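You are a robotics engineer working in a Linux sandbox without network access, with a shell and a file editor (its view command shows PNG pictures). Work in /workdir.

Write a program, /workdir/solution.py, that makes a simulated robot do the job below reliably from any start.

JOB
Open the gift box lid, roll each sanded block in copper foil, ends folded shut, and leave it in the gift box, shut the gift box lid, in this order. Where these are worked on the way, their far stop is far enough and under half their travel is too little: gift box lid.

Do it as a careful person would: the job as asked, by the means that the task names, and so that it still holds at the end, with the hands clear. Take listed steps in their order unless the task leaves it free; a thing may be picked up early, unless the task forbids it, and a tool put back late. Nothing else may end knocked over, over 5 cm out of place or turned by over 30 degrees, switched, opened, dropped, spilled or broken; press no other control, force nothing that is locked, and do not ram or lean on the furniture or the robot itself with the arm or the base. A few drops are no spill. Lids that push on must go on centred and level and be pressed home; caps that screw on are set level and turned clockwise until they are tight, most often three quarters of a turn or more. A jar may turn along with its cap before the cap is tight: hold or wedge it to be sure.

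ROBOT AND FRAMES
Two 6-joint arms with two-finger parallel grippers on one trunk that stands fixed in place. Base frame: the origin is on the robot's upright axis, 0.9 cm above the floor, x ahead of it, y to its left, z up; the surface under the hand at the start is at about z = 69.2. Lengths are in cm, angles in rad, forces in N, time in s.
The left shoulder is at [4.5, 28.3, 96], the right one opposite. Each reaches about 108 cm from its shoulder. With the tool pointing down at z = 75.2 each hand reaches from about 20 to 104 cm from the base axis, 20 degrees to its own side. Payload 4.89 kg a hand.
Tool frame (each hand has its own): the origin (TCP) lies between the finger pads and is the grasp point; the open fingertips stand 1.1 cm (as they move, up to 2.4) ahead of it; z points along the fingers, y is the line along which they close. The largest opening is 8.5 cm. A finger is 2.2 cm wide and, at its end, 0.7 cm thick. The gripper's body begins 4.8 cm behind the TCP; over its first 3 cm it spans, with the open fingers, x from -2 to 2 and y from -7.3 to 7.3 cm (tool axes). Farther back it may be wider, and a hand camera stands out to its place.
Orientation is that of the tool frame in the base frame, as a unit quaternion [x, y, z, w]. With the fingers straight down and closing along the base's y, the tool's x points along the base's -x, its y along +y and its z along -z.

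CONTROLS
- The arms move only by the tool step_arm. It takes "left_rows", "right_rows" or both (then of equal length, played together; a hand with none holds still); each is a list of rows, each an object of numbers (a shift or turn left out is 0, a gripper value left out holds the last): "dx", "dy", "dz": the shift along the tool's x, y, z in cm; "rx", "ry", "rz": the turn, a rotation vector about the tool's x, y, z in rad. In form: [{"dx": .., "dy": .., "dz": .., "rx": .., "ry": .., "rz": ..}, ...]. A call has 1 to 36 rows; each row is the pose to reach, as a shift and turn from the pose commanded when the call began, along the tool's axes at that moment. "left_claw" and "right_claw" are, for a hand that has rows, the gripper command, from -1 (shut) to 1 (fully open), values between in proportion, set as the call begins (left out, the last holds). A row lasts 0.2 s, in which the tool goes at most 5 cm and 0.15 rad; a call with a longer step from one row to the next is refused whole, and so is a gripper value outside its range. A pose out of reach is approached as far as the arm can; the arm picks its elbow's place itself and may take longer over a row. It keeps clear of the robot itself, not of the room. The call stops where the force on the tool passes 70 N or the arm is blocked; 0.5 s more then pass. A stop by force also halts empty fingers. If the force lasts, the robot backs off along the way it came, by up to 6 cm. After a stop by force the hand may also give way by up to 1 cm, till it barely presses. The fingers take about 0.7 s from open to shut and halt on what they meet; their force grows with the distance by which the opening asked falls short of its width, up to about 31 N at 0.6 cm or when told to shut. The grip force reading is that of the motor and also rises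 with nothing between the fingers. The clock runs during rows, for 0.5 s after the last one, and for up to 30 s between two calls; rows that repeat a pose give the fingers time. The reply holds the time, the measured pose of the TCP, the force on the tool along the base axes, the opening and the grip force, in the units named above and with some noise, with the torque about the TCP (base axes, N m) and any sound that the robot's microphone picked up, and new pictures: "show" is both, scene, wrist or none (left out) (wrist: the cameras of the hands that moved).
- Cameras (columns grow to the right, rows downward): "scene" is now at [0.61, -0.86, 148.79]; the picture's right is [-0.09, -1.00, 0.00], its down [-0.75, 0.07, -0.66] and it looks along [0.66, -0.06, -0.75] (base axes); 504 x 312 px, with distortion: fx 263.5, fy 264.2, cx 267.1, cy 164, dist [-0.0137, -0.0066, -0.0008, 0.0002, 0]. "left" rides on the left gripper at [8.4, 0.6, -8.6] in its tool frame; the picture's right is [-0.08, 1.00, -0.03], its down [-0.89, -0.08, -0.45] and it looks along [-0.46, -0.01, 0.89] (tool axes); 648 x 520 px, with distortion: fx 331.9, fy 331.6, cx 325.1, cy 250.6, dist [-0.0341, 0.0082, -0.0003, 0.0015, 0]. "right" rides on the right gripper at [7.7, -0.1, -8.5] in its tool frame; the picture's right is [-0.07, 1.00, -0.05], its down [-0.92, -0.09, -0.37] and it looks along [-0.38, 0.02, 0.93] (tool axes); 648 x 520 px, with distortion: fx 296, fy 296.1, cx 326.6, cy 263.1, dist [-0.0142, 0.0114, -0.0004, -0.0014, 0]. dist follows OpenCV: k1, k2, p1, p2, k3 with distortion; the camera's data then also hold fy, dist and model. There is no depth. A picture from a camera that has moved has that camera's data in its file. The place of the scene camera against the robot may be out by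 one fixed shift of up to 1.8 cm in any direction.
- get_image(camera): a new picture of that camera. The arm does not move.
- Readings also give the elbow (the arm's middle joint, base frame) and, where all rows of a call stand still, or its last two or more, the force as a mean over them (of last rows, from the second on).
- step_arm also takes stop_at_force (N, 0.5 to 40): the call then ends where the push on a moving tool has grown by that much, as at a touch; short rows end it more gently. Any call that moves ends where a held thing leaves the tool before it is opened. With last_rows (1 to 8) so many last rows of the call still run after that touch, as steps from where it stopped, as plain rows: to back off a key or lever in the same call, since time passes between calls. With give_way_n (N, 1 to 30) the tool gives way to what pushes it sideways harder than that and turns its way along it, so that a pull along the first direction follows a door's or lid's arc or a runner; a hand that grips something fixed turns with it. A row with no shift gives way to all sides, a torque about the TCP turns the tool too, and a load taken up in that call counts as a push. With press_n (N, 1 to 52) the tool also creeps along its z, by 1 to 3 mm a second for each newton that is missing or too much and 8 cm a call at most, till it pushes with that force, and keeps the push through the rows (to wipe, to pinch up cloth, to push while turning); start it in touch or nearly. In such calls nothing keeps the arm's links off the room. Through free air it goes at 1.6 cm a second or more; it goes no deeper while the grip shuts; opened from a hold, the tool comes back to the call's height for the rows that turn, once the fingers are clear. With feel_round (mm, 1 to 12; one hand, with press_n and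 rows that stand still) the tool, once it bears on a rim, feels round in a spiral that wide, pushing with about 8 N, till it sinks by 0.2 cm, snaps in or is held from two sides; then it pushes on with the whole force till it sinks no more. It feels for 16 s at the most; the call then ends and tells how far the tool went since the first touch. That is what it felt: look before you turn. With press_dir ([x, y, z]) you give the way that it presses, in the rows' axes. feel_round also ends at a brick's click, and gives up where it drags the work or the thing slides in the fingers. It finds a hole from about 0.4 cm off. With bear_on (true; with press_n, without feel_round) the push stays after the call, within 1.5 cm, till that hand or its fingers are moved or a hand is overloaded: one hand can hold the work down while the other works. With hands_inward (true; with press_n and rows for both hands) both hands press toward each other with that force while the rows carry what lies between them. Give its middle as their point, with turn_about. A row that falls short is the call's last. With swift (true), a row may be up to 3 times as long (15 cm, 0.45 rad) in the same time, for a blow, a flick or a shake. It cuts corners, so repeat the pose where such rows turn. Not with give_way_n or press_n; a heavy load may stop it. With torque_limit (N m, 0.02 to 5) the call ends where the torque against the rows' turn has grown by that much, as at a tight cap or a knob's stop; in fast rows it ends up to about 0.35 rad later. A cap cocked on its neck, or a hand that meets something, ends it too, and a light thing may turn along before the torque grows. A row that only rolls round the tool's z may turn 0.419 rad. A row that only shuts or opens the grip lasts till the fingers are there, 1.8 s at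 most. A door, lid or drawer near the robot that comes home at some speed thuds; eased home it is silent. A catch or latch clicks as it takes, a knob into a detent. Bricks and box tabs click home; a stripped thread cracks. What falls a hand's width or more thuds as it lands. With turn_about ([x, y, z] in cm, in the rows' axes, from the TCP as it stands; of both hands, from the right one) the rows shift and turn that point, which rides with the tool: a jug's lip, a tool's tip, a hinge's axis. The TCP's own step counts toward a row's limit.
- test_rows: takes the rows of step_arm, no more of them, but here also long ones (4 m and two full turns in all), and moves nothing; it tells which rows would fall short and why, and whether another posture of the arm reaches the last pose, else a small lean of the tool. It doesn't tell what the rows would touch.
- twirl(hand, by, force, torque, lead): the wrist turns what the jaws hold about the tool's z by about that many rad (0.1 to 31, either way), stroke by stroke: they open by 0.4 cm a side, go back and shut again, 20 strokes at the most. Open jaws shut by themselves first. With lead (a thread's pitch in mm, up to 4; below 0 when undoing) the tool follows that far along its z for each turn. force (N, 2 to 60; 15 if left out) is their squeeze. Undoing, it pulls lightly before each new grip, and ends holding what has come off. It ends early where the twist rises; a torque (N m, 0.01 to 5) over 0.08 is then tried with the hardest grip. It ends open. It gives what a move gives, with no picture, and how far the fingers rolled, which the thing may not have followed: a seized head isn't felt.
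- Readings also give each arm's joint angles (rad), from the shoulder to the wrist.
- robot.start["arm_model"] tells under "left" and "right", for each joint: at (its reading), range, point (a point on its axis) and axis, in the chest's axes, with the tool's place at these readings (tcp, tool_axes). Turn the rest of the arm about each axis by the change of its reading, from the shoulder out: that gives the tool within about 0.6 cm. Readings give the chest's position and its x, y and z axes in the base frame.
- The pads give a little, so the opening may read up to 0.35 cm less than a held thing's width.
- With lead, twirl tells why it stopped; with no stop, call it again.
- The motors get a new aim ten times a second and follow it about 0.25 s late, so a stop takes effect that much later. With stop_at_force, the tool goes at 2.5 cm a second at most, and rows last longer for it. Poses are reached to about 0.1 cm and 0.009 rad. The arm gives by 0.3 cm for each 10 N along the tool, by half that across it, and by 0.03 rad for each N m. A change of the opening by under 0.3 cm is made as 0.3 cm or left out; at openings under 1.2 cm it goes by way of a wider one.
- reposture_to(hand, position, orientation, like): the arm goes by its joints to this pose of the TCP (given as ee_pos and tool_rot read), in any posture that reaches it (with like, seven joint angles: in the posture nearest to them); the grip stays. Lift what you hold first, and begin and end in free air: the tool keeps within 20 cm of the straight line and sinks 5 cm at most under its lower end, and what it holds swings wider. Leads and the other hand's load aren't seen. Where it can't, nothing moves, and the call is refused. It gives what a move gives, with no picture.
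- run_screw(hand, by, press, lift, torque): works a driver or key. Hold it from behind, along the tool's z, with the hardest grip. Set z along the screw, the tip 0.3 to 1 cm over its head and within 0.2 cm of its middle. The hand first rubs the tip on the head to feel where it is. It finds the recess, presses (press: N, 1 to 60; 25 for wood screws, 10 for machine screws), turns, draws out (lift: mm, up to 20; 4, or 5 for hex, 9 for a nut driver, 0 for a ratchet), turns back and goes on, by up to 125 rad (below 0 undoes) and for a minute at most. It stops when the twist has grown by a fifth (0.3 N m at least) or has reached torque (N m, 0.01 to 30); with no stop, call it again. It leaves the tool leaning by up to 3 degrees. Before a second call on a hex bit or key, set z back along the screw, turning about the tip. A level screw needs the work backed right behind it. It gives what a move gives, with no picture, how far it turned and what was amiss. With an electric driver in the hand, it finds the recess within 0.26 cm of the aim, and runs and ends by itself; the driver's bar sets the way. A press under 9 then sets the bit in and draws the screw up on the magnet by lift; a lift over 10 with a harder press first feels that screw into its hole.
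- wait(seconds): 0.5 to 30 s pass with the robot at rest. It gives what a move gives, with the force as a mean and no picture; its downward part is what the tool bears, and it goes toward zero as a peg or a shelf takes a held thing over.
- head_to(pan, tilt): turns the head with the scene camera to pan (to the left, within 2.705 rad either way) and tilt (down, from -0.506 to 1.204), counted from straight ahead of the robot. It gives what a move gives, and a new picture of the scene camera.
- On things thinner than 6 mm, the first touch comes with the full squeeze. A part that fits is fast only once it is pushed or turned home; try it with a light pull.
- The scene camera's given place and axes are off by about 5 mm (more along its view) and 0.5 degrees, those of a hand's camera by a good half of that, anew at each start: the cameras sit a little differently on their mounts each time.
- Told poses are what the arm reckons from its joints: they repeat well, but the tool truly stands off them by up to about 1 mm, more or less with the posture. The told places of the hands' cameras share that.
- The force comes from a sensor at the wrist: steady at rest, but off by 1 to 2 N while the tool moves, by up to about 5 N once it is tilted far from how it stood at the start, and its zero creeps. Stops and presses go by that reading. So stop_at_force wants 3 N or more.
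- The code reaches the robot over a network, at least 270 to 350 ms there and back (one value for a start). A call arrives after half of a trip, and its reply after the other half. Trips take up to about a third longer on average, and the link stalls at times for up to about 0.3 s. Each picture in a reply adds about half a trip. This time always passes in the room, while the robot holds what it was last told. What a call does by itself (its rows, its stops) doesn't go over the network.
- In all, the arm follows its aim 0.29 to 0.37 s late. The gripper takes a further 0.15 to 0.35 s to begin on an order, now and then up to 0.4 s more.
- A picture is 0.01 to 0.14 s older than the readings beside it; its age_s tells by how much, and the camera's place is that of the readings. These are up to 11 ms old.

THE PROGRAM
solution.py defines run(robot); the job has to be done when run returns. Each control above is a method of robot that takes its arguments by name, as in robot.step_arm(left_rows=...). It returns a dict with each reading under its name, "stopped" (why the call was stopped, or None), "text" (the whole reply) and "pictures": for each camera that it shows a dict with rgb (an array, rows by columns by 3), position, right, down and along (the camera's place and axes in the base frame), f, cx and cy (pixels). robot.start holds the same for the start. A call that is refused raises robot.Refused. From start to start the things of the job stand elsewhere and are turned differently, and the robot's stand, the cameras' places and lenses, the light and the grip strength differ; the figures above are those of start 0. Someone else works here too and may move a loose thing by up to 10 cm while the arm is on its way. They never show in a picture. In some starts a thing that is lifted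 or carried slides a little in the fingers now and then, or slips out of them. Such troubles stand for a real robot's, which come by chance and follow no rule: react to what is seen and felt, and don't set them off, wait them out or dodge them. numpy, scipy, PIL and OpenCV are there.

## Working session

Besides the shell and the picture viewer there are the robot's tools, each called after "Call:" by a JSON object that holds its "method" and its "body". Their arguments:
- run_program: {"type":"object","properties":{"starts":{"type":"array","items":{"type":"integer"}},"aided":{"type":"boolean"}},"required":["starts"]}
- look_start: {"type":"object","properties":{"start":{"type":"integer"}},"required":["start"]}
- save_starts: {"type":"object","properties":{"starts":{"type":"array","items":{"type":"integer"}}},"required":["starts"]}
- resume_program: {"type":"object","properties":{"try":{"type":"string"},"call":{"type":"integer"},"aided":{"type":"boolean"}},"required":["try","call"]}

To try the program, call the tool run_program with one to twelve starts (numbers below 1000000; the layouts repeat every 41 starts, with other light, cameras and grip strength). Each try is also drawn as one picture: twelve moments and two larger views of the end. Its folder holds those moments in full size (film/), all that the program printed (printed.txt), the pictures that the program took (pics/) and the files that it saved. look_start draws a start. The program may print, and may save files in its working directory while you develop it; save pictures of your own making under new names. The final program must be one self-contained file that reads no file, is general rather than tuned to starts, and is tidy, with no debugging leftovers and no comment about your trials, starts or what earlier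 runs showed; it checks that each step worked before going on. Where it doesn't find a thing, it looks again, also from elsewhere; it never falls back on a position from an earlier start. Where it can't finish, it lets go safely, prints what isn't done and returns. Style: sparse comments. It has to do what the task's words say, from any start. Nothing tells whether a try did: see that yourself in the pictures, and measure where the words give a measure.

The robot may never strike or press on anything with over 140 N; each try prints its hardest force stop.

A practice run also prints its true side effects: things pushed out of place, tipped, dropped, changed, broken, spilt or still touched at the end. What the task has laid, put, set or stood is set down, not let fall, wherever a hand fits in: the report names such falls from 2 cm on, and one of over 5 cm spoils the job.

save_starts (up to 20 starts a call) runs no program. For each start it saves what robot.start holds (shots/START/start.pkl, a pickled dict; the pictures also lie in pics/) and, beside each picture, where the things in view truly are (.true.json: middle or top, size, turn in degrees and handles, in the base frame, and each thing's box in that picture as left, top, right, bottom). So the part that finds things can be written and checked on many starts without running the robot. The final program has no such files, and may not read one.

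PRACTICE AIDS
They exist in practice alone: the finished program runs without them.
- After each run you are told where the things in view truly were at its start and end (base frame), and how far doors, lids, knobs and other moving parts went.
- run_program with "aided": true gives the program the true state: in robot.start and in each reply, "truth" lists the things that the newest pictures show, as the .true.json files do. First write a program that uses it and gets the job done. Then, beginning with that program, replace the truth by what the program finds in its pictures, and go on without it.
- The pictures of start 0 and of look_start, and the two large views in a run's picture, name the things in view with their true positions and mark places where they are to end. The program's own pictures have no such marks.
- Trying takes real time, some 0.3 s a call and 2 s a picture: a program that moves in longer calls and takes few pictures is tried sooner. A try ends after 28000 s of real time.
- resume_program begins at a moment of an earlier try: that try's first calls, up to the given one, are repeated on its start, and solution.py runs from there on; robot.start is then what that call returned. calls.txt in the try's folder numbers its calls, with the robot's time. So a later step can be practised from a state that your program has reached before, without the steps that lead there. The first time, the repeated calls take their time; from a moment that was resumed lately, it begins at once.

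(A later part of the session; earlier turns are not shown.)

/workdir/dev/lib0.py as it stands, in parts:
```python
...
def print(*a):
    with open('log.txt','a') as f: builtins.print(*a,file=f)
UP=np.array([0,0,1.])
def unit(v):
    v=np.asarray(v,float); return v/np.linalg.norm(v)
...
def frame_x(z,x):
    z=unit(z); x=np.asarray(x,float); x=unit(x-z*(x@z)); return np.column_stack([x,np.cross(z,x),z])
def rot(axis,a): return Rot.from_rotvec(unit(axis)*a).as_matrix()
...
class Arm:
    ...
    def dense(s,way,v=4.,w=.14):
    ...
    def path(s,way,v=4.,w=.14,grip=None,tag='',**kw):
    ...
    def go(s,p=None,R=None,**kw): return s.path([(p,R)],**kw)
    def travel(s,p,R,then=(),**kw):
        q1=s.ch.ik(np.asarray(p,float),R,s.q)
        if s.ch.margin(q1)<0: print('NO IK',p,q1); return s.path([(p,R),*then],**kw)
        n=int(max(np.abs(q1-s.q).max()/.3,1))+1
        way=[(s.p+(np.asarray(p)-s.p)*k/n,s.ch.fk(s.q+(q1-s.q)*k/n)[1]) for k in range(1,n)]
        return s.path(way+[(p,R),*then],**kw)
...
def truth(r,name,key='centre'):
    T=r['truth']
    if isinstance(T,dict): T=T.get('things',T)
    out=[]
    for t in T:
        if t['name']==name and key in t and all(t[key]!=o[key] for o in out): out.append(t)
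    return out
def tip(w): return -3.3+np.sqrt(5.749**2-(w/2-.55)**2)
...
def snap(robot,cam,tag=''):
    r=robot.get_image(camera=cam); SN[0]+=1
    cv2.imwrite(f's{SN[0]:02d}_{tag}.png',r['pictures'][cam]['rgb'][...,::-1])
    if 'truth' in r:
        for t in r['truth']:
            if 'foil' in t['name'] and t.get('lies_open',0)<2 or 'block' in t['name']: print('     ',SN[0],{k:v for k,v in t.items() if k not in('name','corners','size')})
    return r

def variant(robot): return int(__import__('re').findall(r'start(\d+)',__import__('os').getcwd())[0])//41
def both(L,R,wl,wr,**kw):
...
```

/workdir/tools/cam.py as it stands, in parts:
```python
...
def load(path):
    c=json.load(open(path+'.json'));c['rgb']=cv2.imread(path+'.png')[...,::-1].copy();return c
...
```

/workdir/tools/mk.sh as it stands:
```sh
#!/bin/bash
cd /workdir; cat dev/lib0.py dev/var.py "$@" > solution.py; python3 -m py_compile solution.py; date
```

View /workdir/start0/pics/000_scene.png

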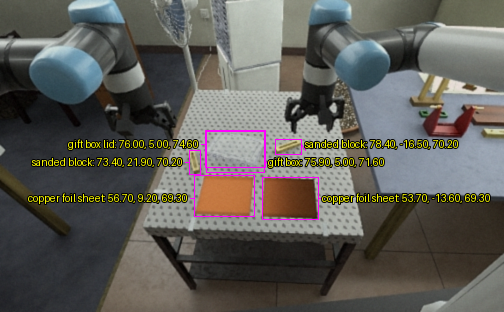

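```bash
cd /workdir && ls runs/010_start20 runs/004_start0 && cat tools/mont.py tools/strip.py && cat shots/20/pics/*scene.true.json | head -150
```

```text
runs/004_start0:
calls.txt
film
film.png
pics
printed.txt
solution.py

runs/010_start20:
calls.txt
film
film.png
log.txt
pics
printed.txt
s01_frontL.png
s02_backL.png
s03_front.png
solution.py
import sys,cv2,numpy as np
# mont.py cols scale files...
c=int(sys.argv[1]);sc=float(sys.argv[2]);t=[cv2.imread(f) for f in sys.argv[3:]]
h=max(x.shape[0] for x in t);w=max(x.shape[1] for x in t)
o=[]
for x,f in zip(t,sys.argv[3:]):
    y=np.zeros((h,w,3),np.uint8);y[:x.shape[0],:x.shape[1]]=x
    y=cv2.resize(y,None,fx=sc,fy=sc,interpolation=cv2.INTER_AREA if sc<1 else cv2.INTER_CUBIC)
    cv2.putText(y,f.split('/')[-1][:-4],(3,12),0,.4,(0,255,0));o.append(y)
while len(o)%c:o.append(o[0]*0)
cv2.imwrite('/tmp/m.png',np.vstack([np.hstack(o[i:i+c]) for i in range(0,len(o),c)]))
import sys,cv2,numpy as np,glob
# strip.py nruns cols scale [crop x0 y0 x1 y1] : snaps of the last n runs
n=sys.argv[1];c=int(sys.argv[2]);sc=float(sys.argv[3]);cr=list(map(int,sys.argv[4:8])) or [100,60,560,400]
R=sorted(glob.glob('/workdir/runs/*'),key=lambda d:list(map(int,__import__('re').findall(r'\d+',d))))
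R=[d for d in R if d.split('/')[-1].split('_')[0].lstrip('0') in n[1:].split(',')] if n[0]=='r' else R[-int(n):]
o=[]
for d in R:
    for f in sorted(glob.glob(d+'/s[0-9]*.png')):
        y=cv2.imread(f)[cr[1]:cr[3],cr[0]:cr[2]]
        y=(255*(y/255.)**.75).astype(np.uint8)
        y=cv2.resize(y,None,fx=sc,fy=sc,interpolation=cv2.INTER_AREA if sc<1 else cv2.INTER_CUBIC)
        cv2.putText(y,d.split('/')[-1][:3]+' '+f.split('/')[-1][1:-4],(3,12),0,.45,(0,255,0));o.append(y)
    while len(o)%c:o.append(o[0]*0)
cv2.imwrite('/tmp/m.png',np.vstack([np.hstack(o[i:i+c]) for i in range(0,len(o),c)]))
{"time_s": 0.0, "things": [{"name": "gift box lid", "centre": [71.9, 6.6, 75.3], "handles": [[65.2, 5.7, 75.0]], "moves": "turns", "axis": [-0.13, 0.99, 0.0], "pivot": [78.9, 7.5, 74.6], "now": -0.0, "shut_open": [0.0, 175.0], "box": [239, 126, 286, 151]}, {"name": "gift box", "top": [72.0, 6.6, 70.2], "size": [18.9, 12.2], "yaw": -83.0}, {"name": "copper foil sheet", "centre": [49.5, 20.6, 70.0], "corners": [[58.2, 11.4, 70.2], [57.6, 30.4, 70.2], [40.7, 29.8, 70.2], [41.3, 10.8, 70.2]], "top_z": 70.2, "own_corners": [[40.7, 29.8, 70.2], [41.3, 10.8, 70.2], [58.2, 11.4, 70.2], [57.6, 30.4, 70.2]], "lies_open": 1.0, "box": [195, 164, 248, 202]}, {"name": "copper foil sheet", "centre": [50.3, -2.4, 70.0], "corners": [[59.1, -11.6, 70.2], [58.4, 7.4, 70.2], [41.5, 6.9, 70.2], [42.1, -12.1, 70.2]], "top_z": 70.2, "own_corners": [[41.5, 6.9, 70.2], [42.1, -12.1, 70.2], [59.1, -11.6, 70.2], [58.4, 7.4, 70.2]], "lies_open": 1.0, "box": [254, 167, 304, 206]}, {"name": "sanded block", "centre": [55.8, 35.5, 70.8], "size": [11.3, 2.5, 1.8], "yaw": -14.0, "tilt": 0, "foot_top_z": [69.9, 71.7], "box": [181, 154, 201, 177]}, {"name": "sanded block", "centre": [65.9, -14.5, 70.8], "size": [11.3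, 2.5, 1.8], "yaw": 0.0, "tilt": 0, "foot_top_z": [69.9, 71.7], "box": [305, 146, 313, 168]}]}
```

View /tmp/lay.png

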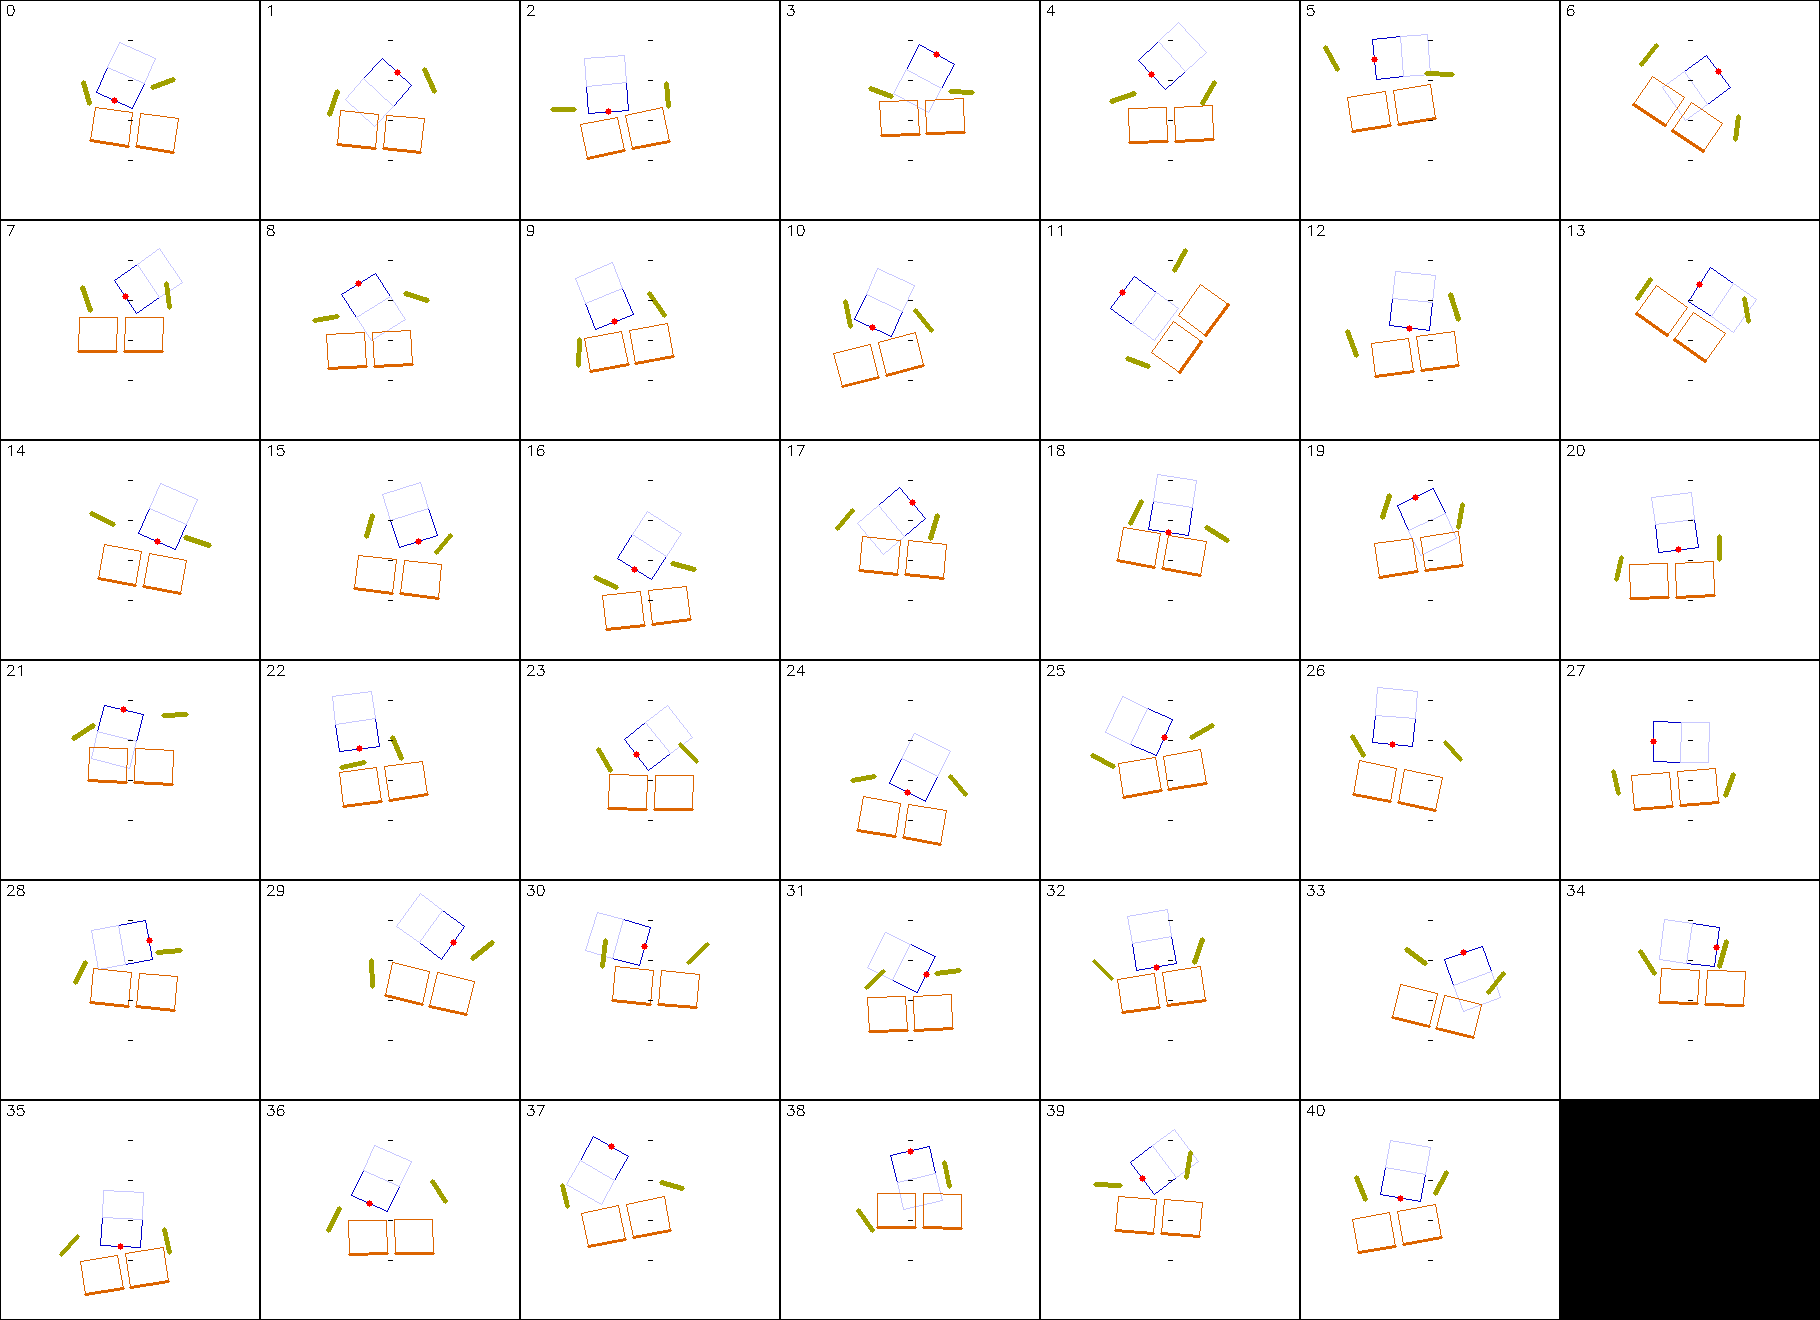

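```bash
cd /workdir && ls runs/010_start61 runs/004_start0/pics && python3 tools/mont.py 3 1 runs/010_start20/s0*.png runs/010_start61/s0*.png
```

```text
runs/004_start0/pics:
000_left.json
000_left.png
000_right.json
000_right.png
000_scene.json
000_scene.png
002_left.json
002_left.png
004_left.json
004_left.png
004_scene.json
004_scene.png
005_left.json
005_left.png
007_left.json
007_left.png
010_left.json
010_left.png
012_left.json
012_left.png
013_left.json
013_left.png

runs/010_start61:
calls.txt
film
film.png
log.txt
pics
printed.txt
s01_ftop.png
s02_btop.png
s03_top.png
solution.py
```

View /tmp/m.png

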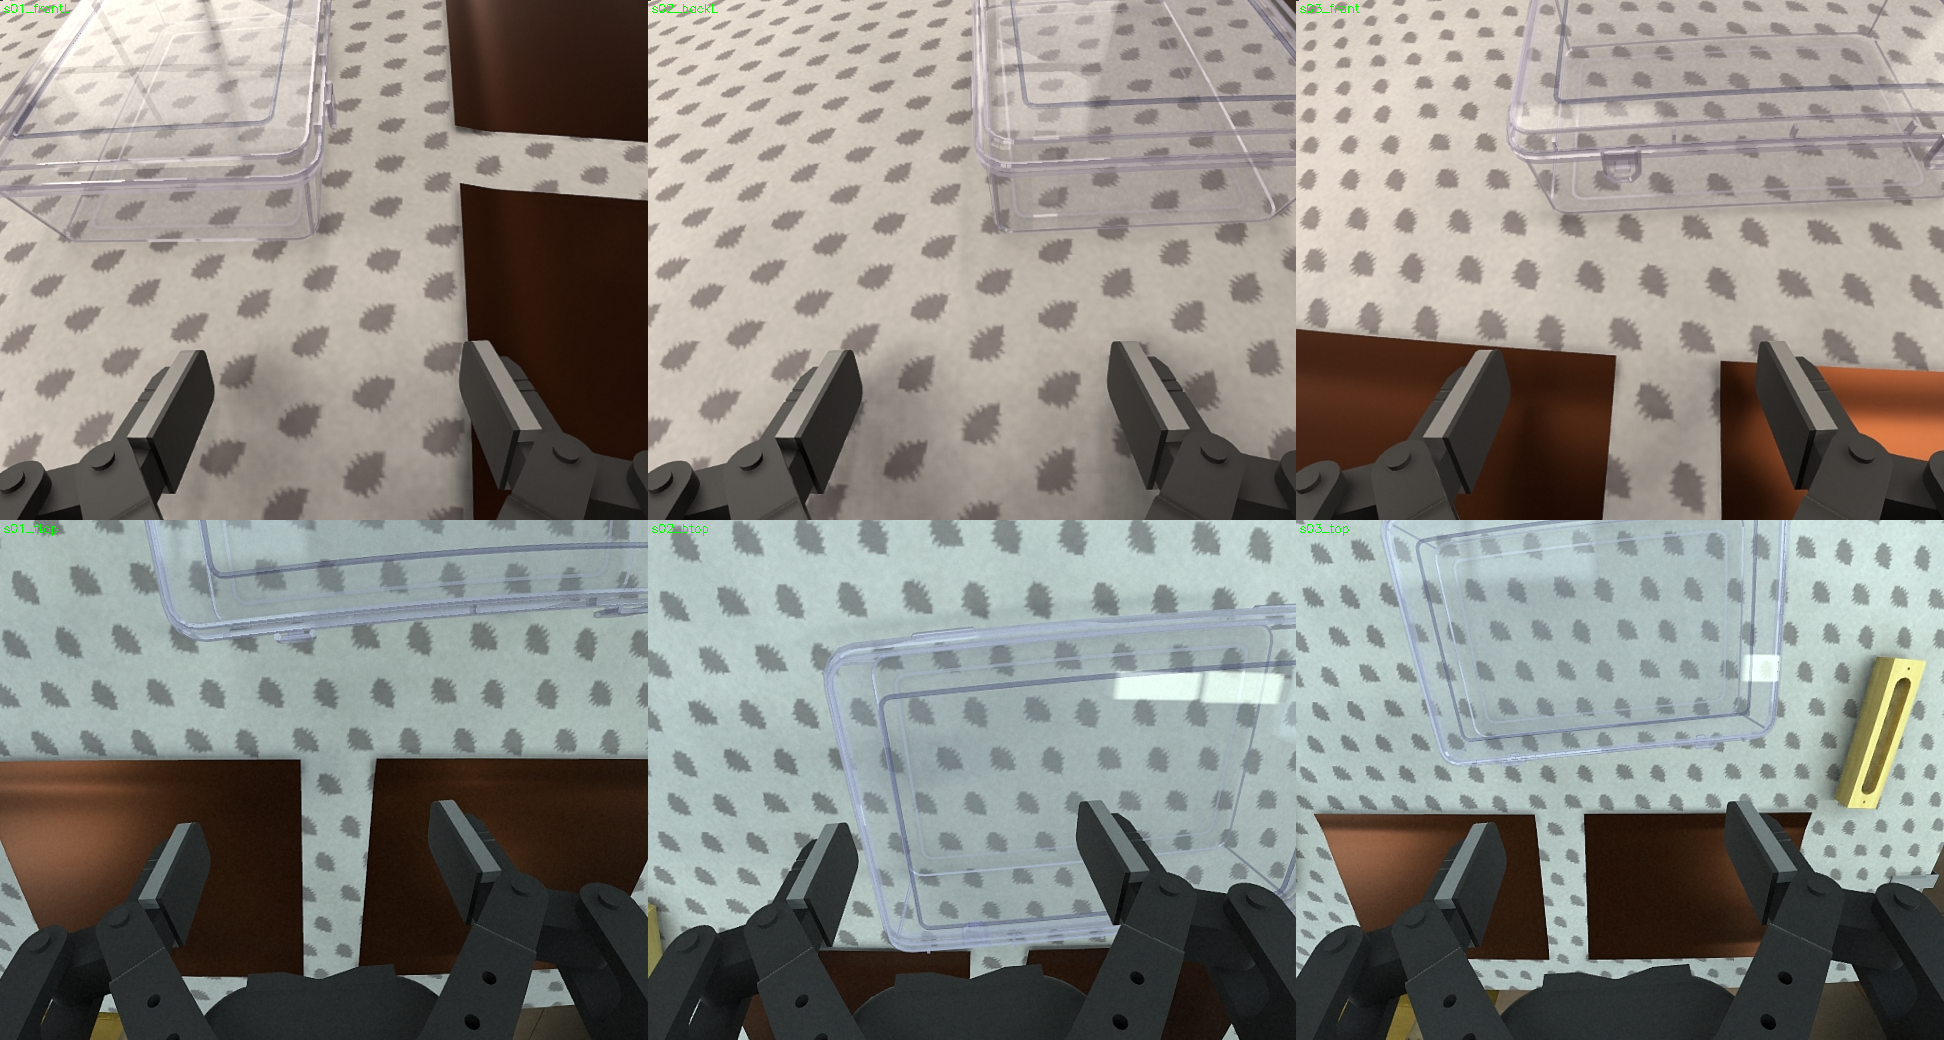

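```bash
cd /workdir && cat dev/e11.py && cat dev/e8.py && python3 - <<'E'
import sys; sys.path.insert(0,'tools')
import json,numpy as np,glob
for s in range(41):
    T={}
    for f in glob.glob(f'shots/{s}/pics/*.true.json'):
        for t in json.load(open(f))['things']:
            T.setdefault(t['name'],[])
            if t not in T[t['name']]: T[t['name']].append(t)
    l=T['gift box lid'][0]
    F=sorted({tuple(t['centre'][:2]) for t in T['copper foil sheet']},key=lambda c:-c[1])
    B=sorted({tuple(t['centre'][:2]) for t in T['sanded block']},key=lambda c:-c[1])
    f=np.cross([0,0,1],l['axis'])
    print(s,l['centre'][:2],round(np.degrees(np.arctan2(f[1],f[0]))),F,B)
E
```

```text
def run(robot):
    V=variant(robot)
    L=Arm(robot,'left');R=Arm(robot,'right')
    def state(r):
        lid=truth(r,'gift box lid')[0]
        pv=np.array(lid['pivot']);ax=unit(lid['axis']);f=np.cross(UP,ax)
        return pv,f,np.cross(f,UP),lid['now']
    pv,f,a,_=state(robot.start);z0=pv[2]-4.67
    if a[1]<0:a=-a
    P=lambda x,z,s=0:pv*[1,1,0]+f*x+a*s+UP*(z0+z)
    w=8.5
    def fork(A,B):
        y=unit(A-B);Q=frame(np.cross(y,np.cross(-UP-f*.4,y)),y)
        return (A+B)/2-Q@[-1.1*np.sign(Q[:,0]@f),0,tip(w)],Q
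    zero=[np.zeros(6)]
    def wr(): return np.r_[L.f,np.array(L.r['left_ft_torque'])*100]
    def rep():
        lid=truth(L.r,'gift box lid')[0];W=wr()-zero[0];Q=L.mR
        c=Q@[-1.1*np.sign(Q[:,0]@f),0,tip(w)];y=Q[:,1];h=w/2+.35
        t=W[3:]-np.cross(c,W[:3]);d=np.cross(t,y)/h/2
        FA=W[:3]/2+d;FB=W[:3]/2-d;M=np.array([f,a,UP]);o=P(0,0)
        print('LIFT',lid['now'],lid['handles'][0][2],lid['pivot'],lid['axis'],'A',np.round(M@(L.mp+c+y*h-o),2),np.round(M@FA,1),'B',np.round(M@(L.mp+c-y*h-o),2),np.round(M@FB,1),[l[:80] for l in L.r['text'].split('\n') if not l.startswith(('left','right','chest','head','time'))])
        return W[:3]@f
    sA,zA,xA,sB,zB,xB=[(8,5.1,13.5,-1,4.,13.35),(5.7,4.2,14,-3.4,3.8,13.3),(8,4.4,13.68,-1,3.2,13.25)][V]
    sb=sA*.42+sB*.58
    R.travel(P(-3,14,sb),frame_x(-UP,f),[(P(-3,4,sb),None)],grip=0)
    R.go(P(-.8,4,sb),v=.5)
    A=P(xA,zA,sA);B=P(xB,zB,sB)
    L.travel(*fork(A+f*2+UP*8,B+f*2+UP*8),[fork(A+f*2,B+f*2),fork(A+f*.4,B+f*.4)],grip=w,v=3);L.go();zero[0]=wr();rep()
    d=0;p0=R.p.copy()
    for k in range(8):
        d+=.3
        both(L,R,L.dense([fork(A-f*d,B-f*d)],.15),R.dense([(p0+f*d-UP*d*.7,None)],.15))
        if rep()>45: break
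    for k in range(1,10):
        L.path([fork(A-f*d+UP*.2*k,B-f*d-UP*.2*k)],v=.15,w=.03);rep()
    snap(robot,'left','a')
    A=A+UP*1.8
    L.path([fork(A-f*.2+UP*.3,B+f*.3)],v=.15,w=.05);rep()
    L.go(L.p+f*3,v=.5);rep()
    snap(robot,'left','b')
def run(robot):
    V=variant(robot)
    L=Arm(robot,'left');R=Arm(robot,'right')
    def state(r):
        lid=truth(r,'gift box lid')[0]
        h=np.array(lid['handles'][0]);pv=np.array(lid['pivot']);ax=unit(lid['axis']);f=np.cross(UP,ax)
        return pv,f,np.cross(f,UP),lid['now']
    def rep():
        lid=truth(L.r,'gift box lid')[0];print('LIFT',lid['now'],lid['handles'][0],lid['pivot'],L.f,L.r['left_ft_torque'],L.w,[l[:60] for l in L.r['text'].split('\n') if not l.startswith(('left','right','chest','head','time'))])
    pv,f,a,_=state(robot.start);z0=pv[2]-4.67
    P=lambda x,z,s=0:pv*[1,1,0]+f*x+a*s+UP*(z0+z)
    if V<2:
        R.travel(P(-3,14,3),frame_x(-UP,f),[(P(-3,4,3),None)])
        R.go(P(-.9,4,3),v=.5)
        pv,f,a,_=state(R.r)
        def fork(A,B):
            y=unit(A-B);Q=frame(np.cross(y,np.cross(-UP-f*.3,y)),y);w=3.3
            return (A+B)/2-Q@[-1.1*np.sign(Q[:,0]@f),0,tip(w)],Q
        A=P(14,3.6,6.3);B=P(13.3,2.9,2.4)
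        L.travel(*fork(A+f*2+UP*8,B+f*2+UP*8),[fork(A+f*2,B+f*2),fork(A+f*.3,B+f*.3)],grip=3.3,v=3)
        d=[.7,1.3][V]
        L.path([fork(A-f*d,B-f*d)],v=.2);rep()
        for k in range(1,7):
            L.path([fork(A-f*d+UP*.25*k,B-f*d)],v=.15,w=.03);rep()
        A=A+UP*1.5
        for k in range(1,3):
            L.path([fork(A-f*d+UP*k,B-f*d+UP*k+f*.8)],v=.15,w=.05);rep()
        L.go(L.p+f*3,v=.5);rep()
    else:
        watch(R,P(14,4,6),f*.6-a,dist=10,elev=.5)
        yaw=.35
        def grip(roll,out=0,up=0):
            y=a*np.cos(yaw)-f*np.sin(yaw);Q=frame(-UP,y);Q=rot(np.cross(UP,y),roll)@Q
            sx=np.sign(Q[:,0]@f);w=4.4
            return P(11.9+out,2.4+up,9.7)-Q@[-1.1*sx,w/2,tip(w)],Q
        r0=[.25,.15][V-2]
        L.travel(*grip(r0,2,8),[grip(r0,2)],grip=6,v=3)
        L.path([grip(r0,-.1)],v=.3);rep();snap(robot,'right')
        L.grip(0);rep();snap(robot,'right')
        for k in range(1,6):
            L.path([grip(r0+.07*k,-.1)],w=.03);rep()
        snap(robot,'right')
        L.grip(6);rep()
0 [76.0, 5.0] 156 [(56.7, 9.2), (53.7, -13.6)] [(73.4, 21.9), (78.4, -16.5)]
1 [79.0, 1.0] -43 [(55.3, 16.1), (53.1, -6.8)] [(68.3, 28.1), (79.8, -19.8)]
2 [70.9, 21.3] -175 [(51.2, 23.8), (55.9, 1.3)] [(65.4, 43.2), (72.4, -8.8)]
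3 [86.8, -10.1] -29 [(61.1, 5.3), (61.8, -17.7)] [(73.7, 14.5), (74.0, -25.8)]
4 [87.2, 4.2] 133 [(57.5, 11.1), (58.3, -11.9)] [(71.2, 23.3), (73.6, -19.3)]
5 [91.1, 21.0] 95 [(64.3, 30.6), (67.8, 7.9)] [(90.8, 49.2), (83.1, -4.8)]
6 [80.2, -8.7] -54 [(69.4, 15.5), (56.7, -3.6)] [(92.4, 20.4), (56.0, -23.5)]
7 [85.6, -3.3] 124 [(62.9, 16.1), (62.8, -6.9)] [(80.4, 21.6), (82.2, -18.8)]
8 [82.4, 12.2] 33 [(54.7, 21.8), (55.9, -1.1)] [(70.7, 32.0), (81.5, -13.3)]
9 [75.5, 20.4] -158 [(54.2, 21.9), (58.4, -0.7)] [(53.8, 35.5), (77.7, -3.5)]
10 [72.3, 15.7] 155 [(47.3, 26.9), (53.1, 4.6)] [(73.1, 31.2), (69.7, -6.7)]
11 [79.8, 18.4] 54 [(56.4, -3.1), (75.1, -16.5)] [(48.7, 15.9), (99.6, -5.1)]
12 [72.8, 9.7] 174 [(51.3, 19.0), (54.4, -3.8)] [(58.2, 38.9), (76.4, -12.3)]
13 [83.9, -10.3] 56 [(74.7, 14.0), (61.6, -4.9)] [(85.4, 22.8), (75.1, -28.1)]
14 [75.3, -16.2] 157 [(57.5, 5.1), (53.4, -17.5)] [(80.6, 13.7), (69.1, -33.7)]
15 [75.9, -12.0] -162 [(53.0, 7.3), (50.4, -15.5)] [(77.0, 10.3), (68.1, -26.6)]
16 [61.3, 4.0] 147 [(34.8, 13.2), (37.5, -9.7)] [(48.7, 21.9), (56.8, -16.9)]
17 [84.2, 4.0] -49 [(62.4, 15.0), (60.2, -7.9)] [(80.1, 32.6), (76.5, -12.0)]
18 [80.7, -0.4] 171 [(66.5, 15.4), (62.5, -7.2)] [(83.6, 17.0), (73.1, -23.4)]
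19 [85.4, 4.5] 25 [(61.2, 17.1), (64.4, -5.7)] [(86.7, 22.0), (82.1, -15.2)]
20 [71.9, 6.6] -173 [(49.5, 20.6), (50.3, -2.4)] [(55.8, 35.5), (65.9, -14.5)]
21 [88.5, 4.8] -14 [(67.6, 10.9), (66.7, -12.1)] [(83.9, 23.3), (92.4, -22.6)]
22 [82.4, 16.3] -172 [(56.6, 14.8), (59.7, -8.0)] [(67.5, 18.3), (76.1, -3.4)]
23 [76.7, 1.5] 128 [(54.1, 11.0), (53.8, -12.0)] [(70.1, 22.7), (73.6, -19.2)]
24 [59.9, -1.8] 154 [(41.6, 15.4), (37.9, -7.2)] [(60.7, 23.3), (57.2, -24.0)]
25 [84.0, 9.1] -114 [(61.4, 15.3), (65.2, -7.4)] [(69.5, 33.6), (84.2, -15.9)]
26 [84.5, 18.1] 175 [(59.5, 27.5), (55.1, 5.0)] [(77.0, 35.9), (74.3, -11.5)]
27 [79.0, 11.5] 89 [(54.6, 19.0), (56.4, -3.9)] [(58.7, 37.1), (57.5, -19.9)]
28 [88.6, -2.8] -80 [(66.3, 9.4), (64.2, -13.5)] [(73.7, 24.9), (84.1, -19.5)]
29 [92.6, -26.0] -126 [(68.3, -8.7), (63.1, -31.1)] [(73.2, 8.9), (84.6, -46.4)]
30 [88.7, 9.2] -106 [(67.3, 8.4), (65.4, -14.5)] [(83.1, 23.0), (83.3, -24.1)]
31 [75.8, -1.9] -117 [(52.9, 11.3), (53.8, -11.7)] [(70.1, 17.4), (73.9, -19.2)]
32 [83.1, 7.8] -170 [(63.4, 15.8), (66.8, -6.9)] [(75.0, 33.6), (84.4, -14.4)]
33 [77.2, -18.9] 20 [(57.4, 7.7), (52.0, -14.6)] [(81.8, 7.0), (68.6, -33.0)]
34 [87.4, -6.6] -98 [(66.9, 5.2), (66.1, -17.7)] [(78.8, 21.1), (83.0, -16.5)]
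35 [53.6, 4.3] 177 [(32.6, 14.2), (36.3, -8.5)] [(47.2, 30.2), (49.5, -18.4)]
36 [74.5, 7.4] 155 [(51.4, 11.0), (51.8, -12.0)] [(60.2, 28.1), (74.4, -24.6)]
37 [91.0, 22.9] -30 [(57.0, 23.3), (61.5, 0.7)] [(72.0, 42.5), (77.4, -11.1)]
38 [87.9, -1.6] 13 [(64.7, 6.7), (64.5, -16.3)] [(59.8, 22.3), (82.8, -18.7)]
39 [85.0, 8.5] 127 [(62.6, 17.0), (60.9, -6.0)] [(77.5, 31.1), (87.5, -9.2)]
40 [77.7, 13.5] 170 [(53.6, 28.0), (57.8, 5.4)] [(75.8, 34.4), (78.6, -5.6)]
```

```bash
cd /workdir && cat > dev/e17.py <<'E'
def run(robot):
    V=variant(robot)
    L=Arm(robot,'left');R=Arm(robot,'right')
    def state(r):
        lid=truth(r,'gift box lid')[0]
        pv=np.array(lid['pivot']);ax=unit(lid['axis']);f=np.cross(UP,ax)
        return pv,f,np.cross(f,UP),lid['now']
    pv,f,a,_=state(robot.start);z0=pv[2]-4.67
    if a[1]<0:a=-a
    P=lambda x,z,s=0:pv*[1,1,0]+f*x+a*s+UP*(z0+z)
    def rep(A=L):
        lid=truth(A.r,'gift box lid')[0]
        print('LIFT',lid['now'],lid['handles'][0][2],lid['pivot'],lid['axis'],A.f,A.r['right_force'],A.r['left_ft_torque'],np.round(A.mp-A.p,2),A.w,[l[:80] for l in A.r['text'].split('\n') if not l.startswith(('left','right','chest','head','time')) or 'reach' in l])
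        return A.f@f
    if V==3:
        Q=frame_x(-UP,f)
        L.travel(P(7,14),Q,[(P(7,8),Q)],grip=6)
        L.go(P(7,6),v=.2,stop_at_force=4);rep()
        p=L.p.copy()
        L.go(p-f*4,v=1,press_n=6);rep()
        L.go(L.p,rot(UP,1.)@Q,w=.1,press_n=6);rep()
        L.go(L.p-f*6+a*6,rot(UP,2.)@Q,v=1,w=.1,press_n=6);rep()
        L.go(L.p+UP*6);rep()
        return
    lean,mode,lever,r0=[(.7,'y',1.6,-.5),(.7,'x',1.1,-.6),(.6,'y',1.7,-.5)][V%4]
    h=.62/np.tan(lean)
    zB=3.35-(h+lever*np.sin(r0))/np.cos(r0)-.15;st=-5.7;sB=st+.7+lever
    def coin(d,rho=r0,up=0):
        Q=frame_x(-UP-f*np.tan(lean),UP) if mode=='x' else frame_x(-UP-f*np.tan(lean),a)
        n=Q.T@(UP-f);t=Q.T@a
        c=np.array([1.1*np.sign(n[0]),.75*np.sign(t[1]),tip(0)]) if mode=='x' else np.array([1.1*np.sign(t[0]),.75*np.sign(n[1]),tip(0)])
        Q=rot(np.cross(UP,a),rho)@rot(np.cross(f,a),.03)@Q
        return P(13.55-d,zB+up,sB)-Q@c,Q
    sb=st+1.5
    R.travel(P(-3,14,sb),frame_x(-UP,f),[(P(-3,5,sb),None)],grip=0)
    R.go(P(-1.2,5,sb),v=.5)
    L.travel(*coin(-3,r0,8),[coin(-3),coin(-.4)],grip=0,v=3);rep()
    d=0;p0=R.p.copy()
    for k in range(12):
        d+=.3 if L.f@f<45 else .15
        both(L,R,L.dense([coin(d)],.15),R.dense([(p0+f*d-UP*d*.7,None)],.15))
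        if rep()>55: break
    for k in range(1,10):
        L.path([coin(d,r0+.1*k,.0*k)],w=.05);rep()
        if truth(L.r,'gift box lid')[0]['now']>2: break
    snap(robot,'left','a')
    both(L,R,L.dense([coin(-.3,r0+.1*k)],.3),R.dense([(p0,None)],.3));rep()
    both(L,R,L.dense([coin(-3,r0+.1*k)],.6),R.dense([(p0-f*2,None)],.6));rep()
    snap(robot,'left','b')
E
tools/mk.sh dev/e17.py
```

```text
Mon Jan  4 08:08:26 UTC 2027
```

Call:
{"method": "run_program", "body": {"starts": [20,61,102,143], "aided": true}}

```text
start 20: the program ran to its end; ended at 44 s after 24 calls; force stops 0; side effects: none; picture: runs/027_start20/film.png
truly, at the start (base frame, cm): gift box lid middle [71.9, 6.6, 75.3], turned to -0.0 degrees (shut 0.0, open 175.0); gift box top [72.0, 6.6, 70.2], turned -83.0 degrees; copper foil sheet middle [49.5, 20.6, 70.0], its own corners [[40.7, 29.8, 70.2], [41.3, 10.8, 70.2], [58.2, 11.4, 70.2], [57.6, 30.4, 70.2]], 100% lying open; copper foil sheet middle [50.3, -2.4, 70.0], its own corners [[41.5, 6.9, 70.2], [42.1, -12.1, 70.2], [59.1, -11.6, 70.2], [58.4, 7.4, 70.2]], 100% lying open; sanded block middle [55.8, 35.5, 70.8], turned -14.0 degrees; sanded block middle [65.9, -14.5, 70.8], turned 0.0 degrees
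truly, at the end (base frame, cm): gift box lid middle [71.8, 6.3, 75.3], turned to -0.0 degrees (shut 0.0, open 175.0); gift box top [71.9, 6.3, 70.2], turned -81.0 degrees; copper foil sheet middle [49.5, 20.6, 70.0], its own corners [[40.7, 29.8, 70.2], [41.3, 10.8, 70.2], [58.2, 11.4, 70.2], [57.6, 30.4, 70.2]], 100% lying open; copper foil sheet middle [50.3, -2.4, 70.0], its own corners [[41.5, 6.9, 70.2], [42.1, -12.1, 70.2], [59.1, -11.6, 70.2], [58.4, 7.4, 70.2]], 100% lying open; sanded block middle [65.9, -14.5, 70.8], turned 0.0 degrees; gift box middle [71.7, 6.3, 72.3], turned -81.0 degrees
truly, parts that move: gift box lid turns from 0 (shut) to 175 (open) degrees: -0 at the start, -0 to 0.2 on the way, -0 at the end

start 61: the program ran to its end; ended at 44 s after 24 calls; force stops 0; side effects: none; picture: runs/027_start61/film.png
truly, at the start (base frame, cm): gift box lid middle [71.9, 6.6, 75.3], turned to -0.0 degrees (shut 0.0, open 175.0); gift box top [72.0, 6.6, 70.2], turned -83.0 degrees; copper foil sheet middle [49.5, 20.6, 70.0], its own corners [[40.7, 29.8, 70.2], [41.3, 10.8, 70.2], [58.2, 11.4, 70.2], [57.6, 30.4, 70.2]], 100% lying open; copper foil sheet middle [50.3, -2.4, 70.0], its own corners [[41.5, 6.9, 70.2], [42.1, -12.1, 70.2], [59.1, -11.6, 70.2], [58.4, 7.4, 70.2]], 100% lying open; sanded block middle [55.8, 35.5, 70.8], turned -14.0 degrees; sanded block middle [65.9, -14.5, 70.8], turned 0.0 degrees; gift box middle [71.8, 6.6, 72.3], turned -83.0 degrees
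truly, at the end (base frame, cm): gift box lid middle [71.9, 6.6, 75.3], turned to -0.0 degrees (shut 0.0, open 175.0); gift box top [72.0, 6.6, 70.2], turned -82.0 degrees; copper foil sheet middle [49.5, 20.6, 70.0], its own corners [[40.7, 29.8, 70.2], [41.3, 10.8, 70.2], [58.2, 11.4, 70.2], [57.6, 30.4, 70.2]], 100% lying open; copper foil sheet middle [50.3, -2.4, 70.0], its own corners [[41.5, 6.9, 70.2], [42.1, -12.1, 70.2], [59.1, -11.6, 70.2], [58.4, 7.4, 70.2]], 100% lying open; sanded block middle [65.9, -14.5, 70.8], turned 0.0 degrees; gift box middle [71.8, 6.6, 72.3], turned -82.0 degrees
truly, parts that move: gift box lid turns from 0 (shut) to 175 (open) degrees: -0 at the start, -0 to -0 on the way, -0 at the end

start 102: the program ran to its end; ended at 38 s after 22 calls; force stops 0; side effects: none; picture: runs/027_start102/film.png
truly, at the start (base frame, cm): gift box lid middle [71.9, 6.6, 75.3], turned to -0.0 degrees (shut 0.0, open 175.0); gift box top [72.0, 6.6, 70.2], turned -83.0 degrees; copper foil sheet middle [49.5, 20.6, 70.0], its own corners [[40.7, 29.8, 70.2], [41.3, 10.8, 70.2], [58.2, 11.4, 70.2], [57.6, 30.4, 70.2]], 100% lying open; copper foil sheet middle [50.3, -2.4, 70.0], its own corners [[41.5, 6.9, 70.2], [42.1, -12.1, 70.2], [59.1, -11.6, 70.2], [58.4, 7.4, 70.2]], 100% lying open; sanded block middle [55.8, 35.5, 70.8], turned -14.0 degrees; sanded block middle [65.9, -14.5, 70.8], turned 0.0 degrees
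truly, at the end (base frame, cm): gift box lid middle [72.0, 6.7, 75.3], turned to -0.0 degrees (shut 0.0, open 175.0); gift box top [72.1, 6.7, 70.2], turned -82.0 degrees; copper foil sheet middle [49.5, 20.6, 70.0], its own corners [[40.7, 29.8, 70.2], [41.3, 10.8, 70.2], [58.2, 11.4, 70.2], [57.6, 30.4, 70.2]], 100% lying open; copper foil sheet middle [50.3, -2.4, 70.0], its own corners [[41.5, 6.9, 70.2], [42.1, -12.1, 70.2], [59.1, -11.6, 70.2], [58.4, 7.4, 70.2]], 100% lying open; sanded block middle [55.8, 35.5, 70.8], turned -14.0 degrees; gift box middle [71.9, 6.7, 72.3], turned -82.0 degrees
truly, parts that move: gift box lid turns from 0 (shut) to 175 (open) degrees: -0 at the start, -0 to 0.2 on the way, -0 at the end

start 143: the program ran to its end; ended at 16 s after 6 calls; force stops 0; side effects: none; picture: runs/027_start143/film.png
truly, at the start (base frame, cm): gift box lid middle [71.9, 6.6, 75.3], turned to -0.0 degrees (shut 0.0, open 175.0); gift box top [72.0, 6.6, 70.2], turned -83.0 degrees; copper foil sheet middle [49.5, 20.6, 70.0], its own corners [[40.7, 29.8, 70.2], [41.3, 10.8, 70.2], [58.2, 11.4, 70.2], [57.6, 30.4, 70.2]], 100% lying open; copper foil sheet middle [50.3, -2.4, 70.0], its own corners [[41.5, 6.9, 70.2], [42.1, -12.1, 70.2], [59.1, -11.6, 70.2], [58.4, 7.4, 70.2]], 100% lying open; sanded block middle [55.8, 35.5, 70.8], turned -14.0 degrees; sanded block middle [65.9, -14.5, 70.8], turned 0.0 degrees; gift box middle [71.8, 6.6, 72.3], turned -83.0 degrees
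truly, at the end (base frame, cm): gift box lid middle [80.5, 12.0, 75.3], turned to -0.0 degrees (shut 0.0, open 175.0); gift box top [80.6, 12.1, 70.2], turned -50.0 degrees; copper foil sheet middle [49.5, 20.6, 70.0], its own corners [[40.7, 29.8, 70.2], [41.3, 10.8, 70.2], [58.2, 11.4, 70.2], [57.6, 30.4, 70.2]], 100% lying open; copper foil sheet middle [50.3, -2.4, 70.0], its own corners [[41.5, 6.9, 70.2], [42.1, -12.1, 70.2], [59.1, -11.6, 70.2], [58.4, 7.4, 70.2]], 100% lying open; sanded block middle [55.8, 35.5, 70.8], turned -14.0 degrees; sanded block middle [65.9, -14.5, 70.8], turned 0.0 degrees; gift box middle [80.5, 12.0, 72.3], turned -50.0 degrees
truly, parts that move: gift box lid turns from 0 (shut) to 175 (open) degrees: -0 at the start, -0 to -0 on the way, -0 at the end
```

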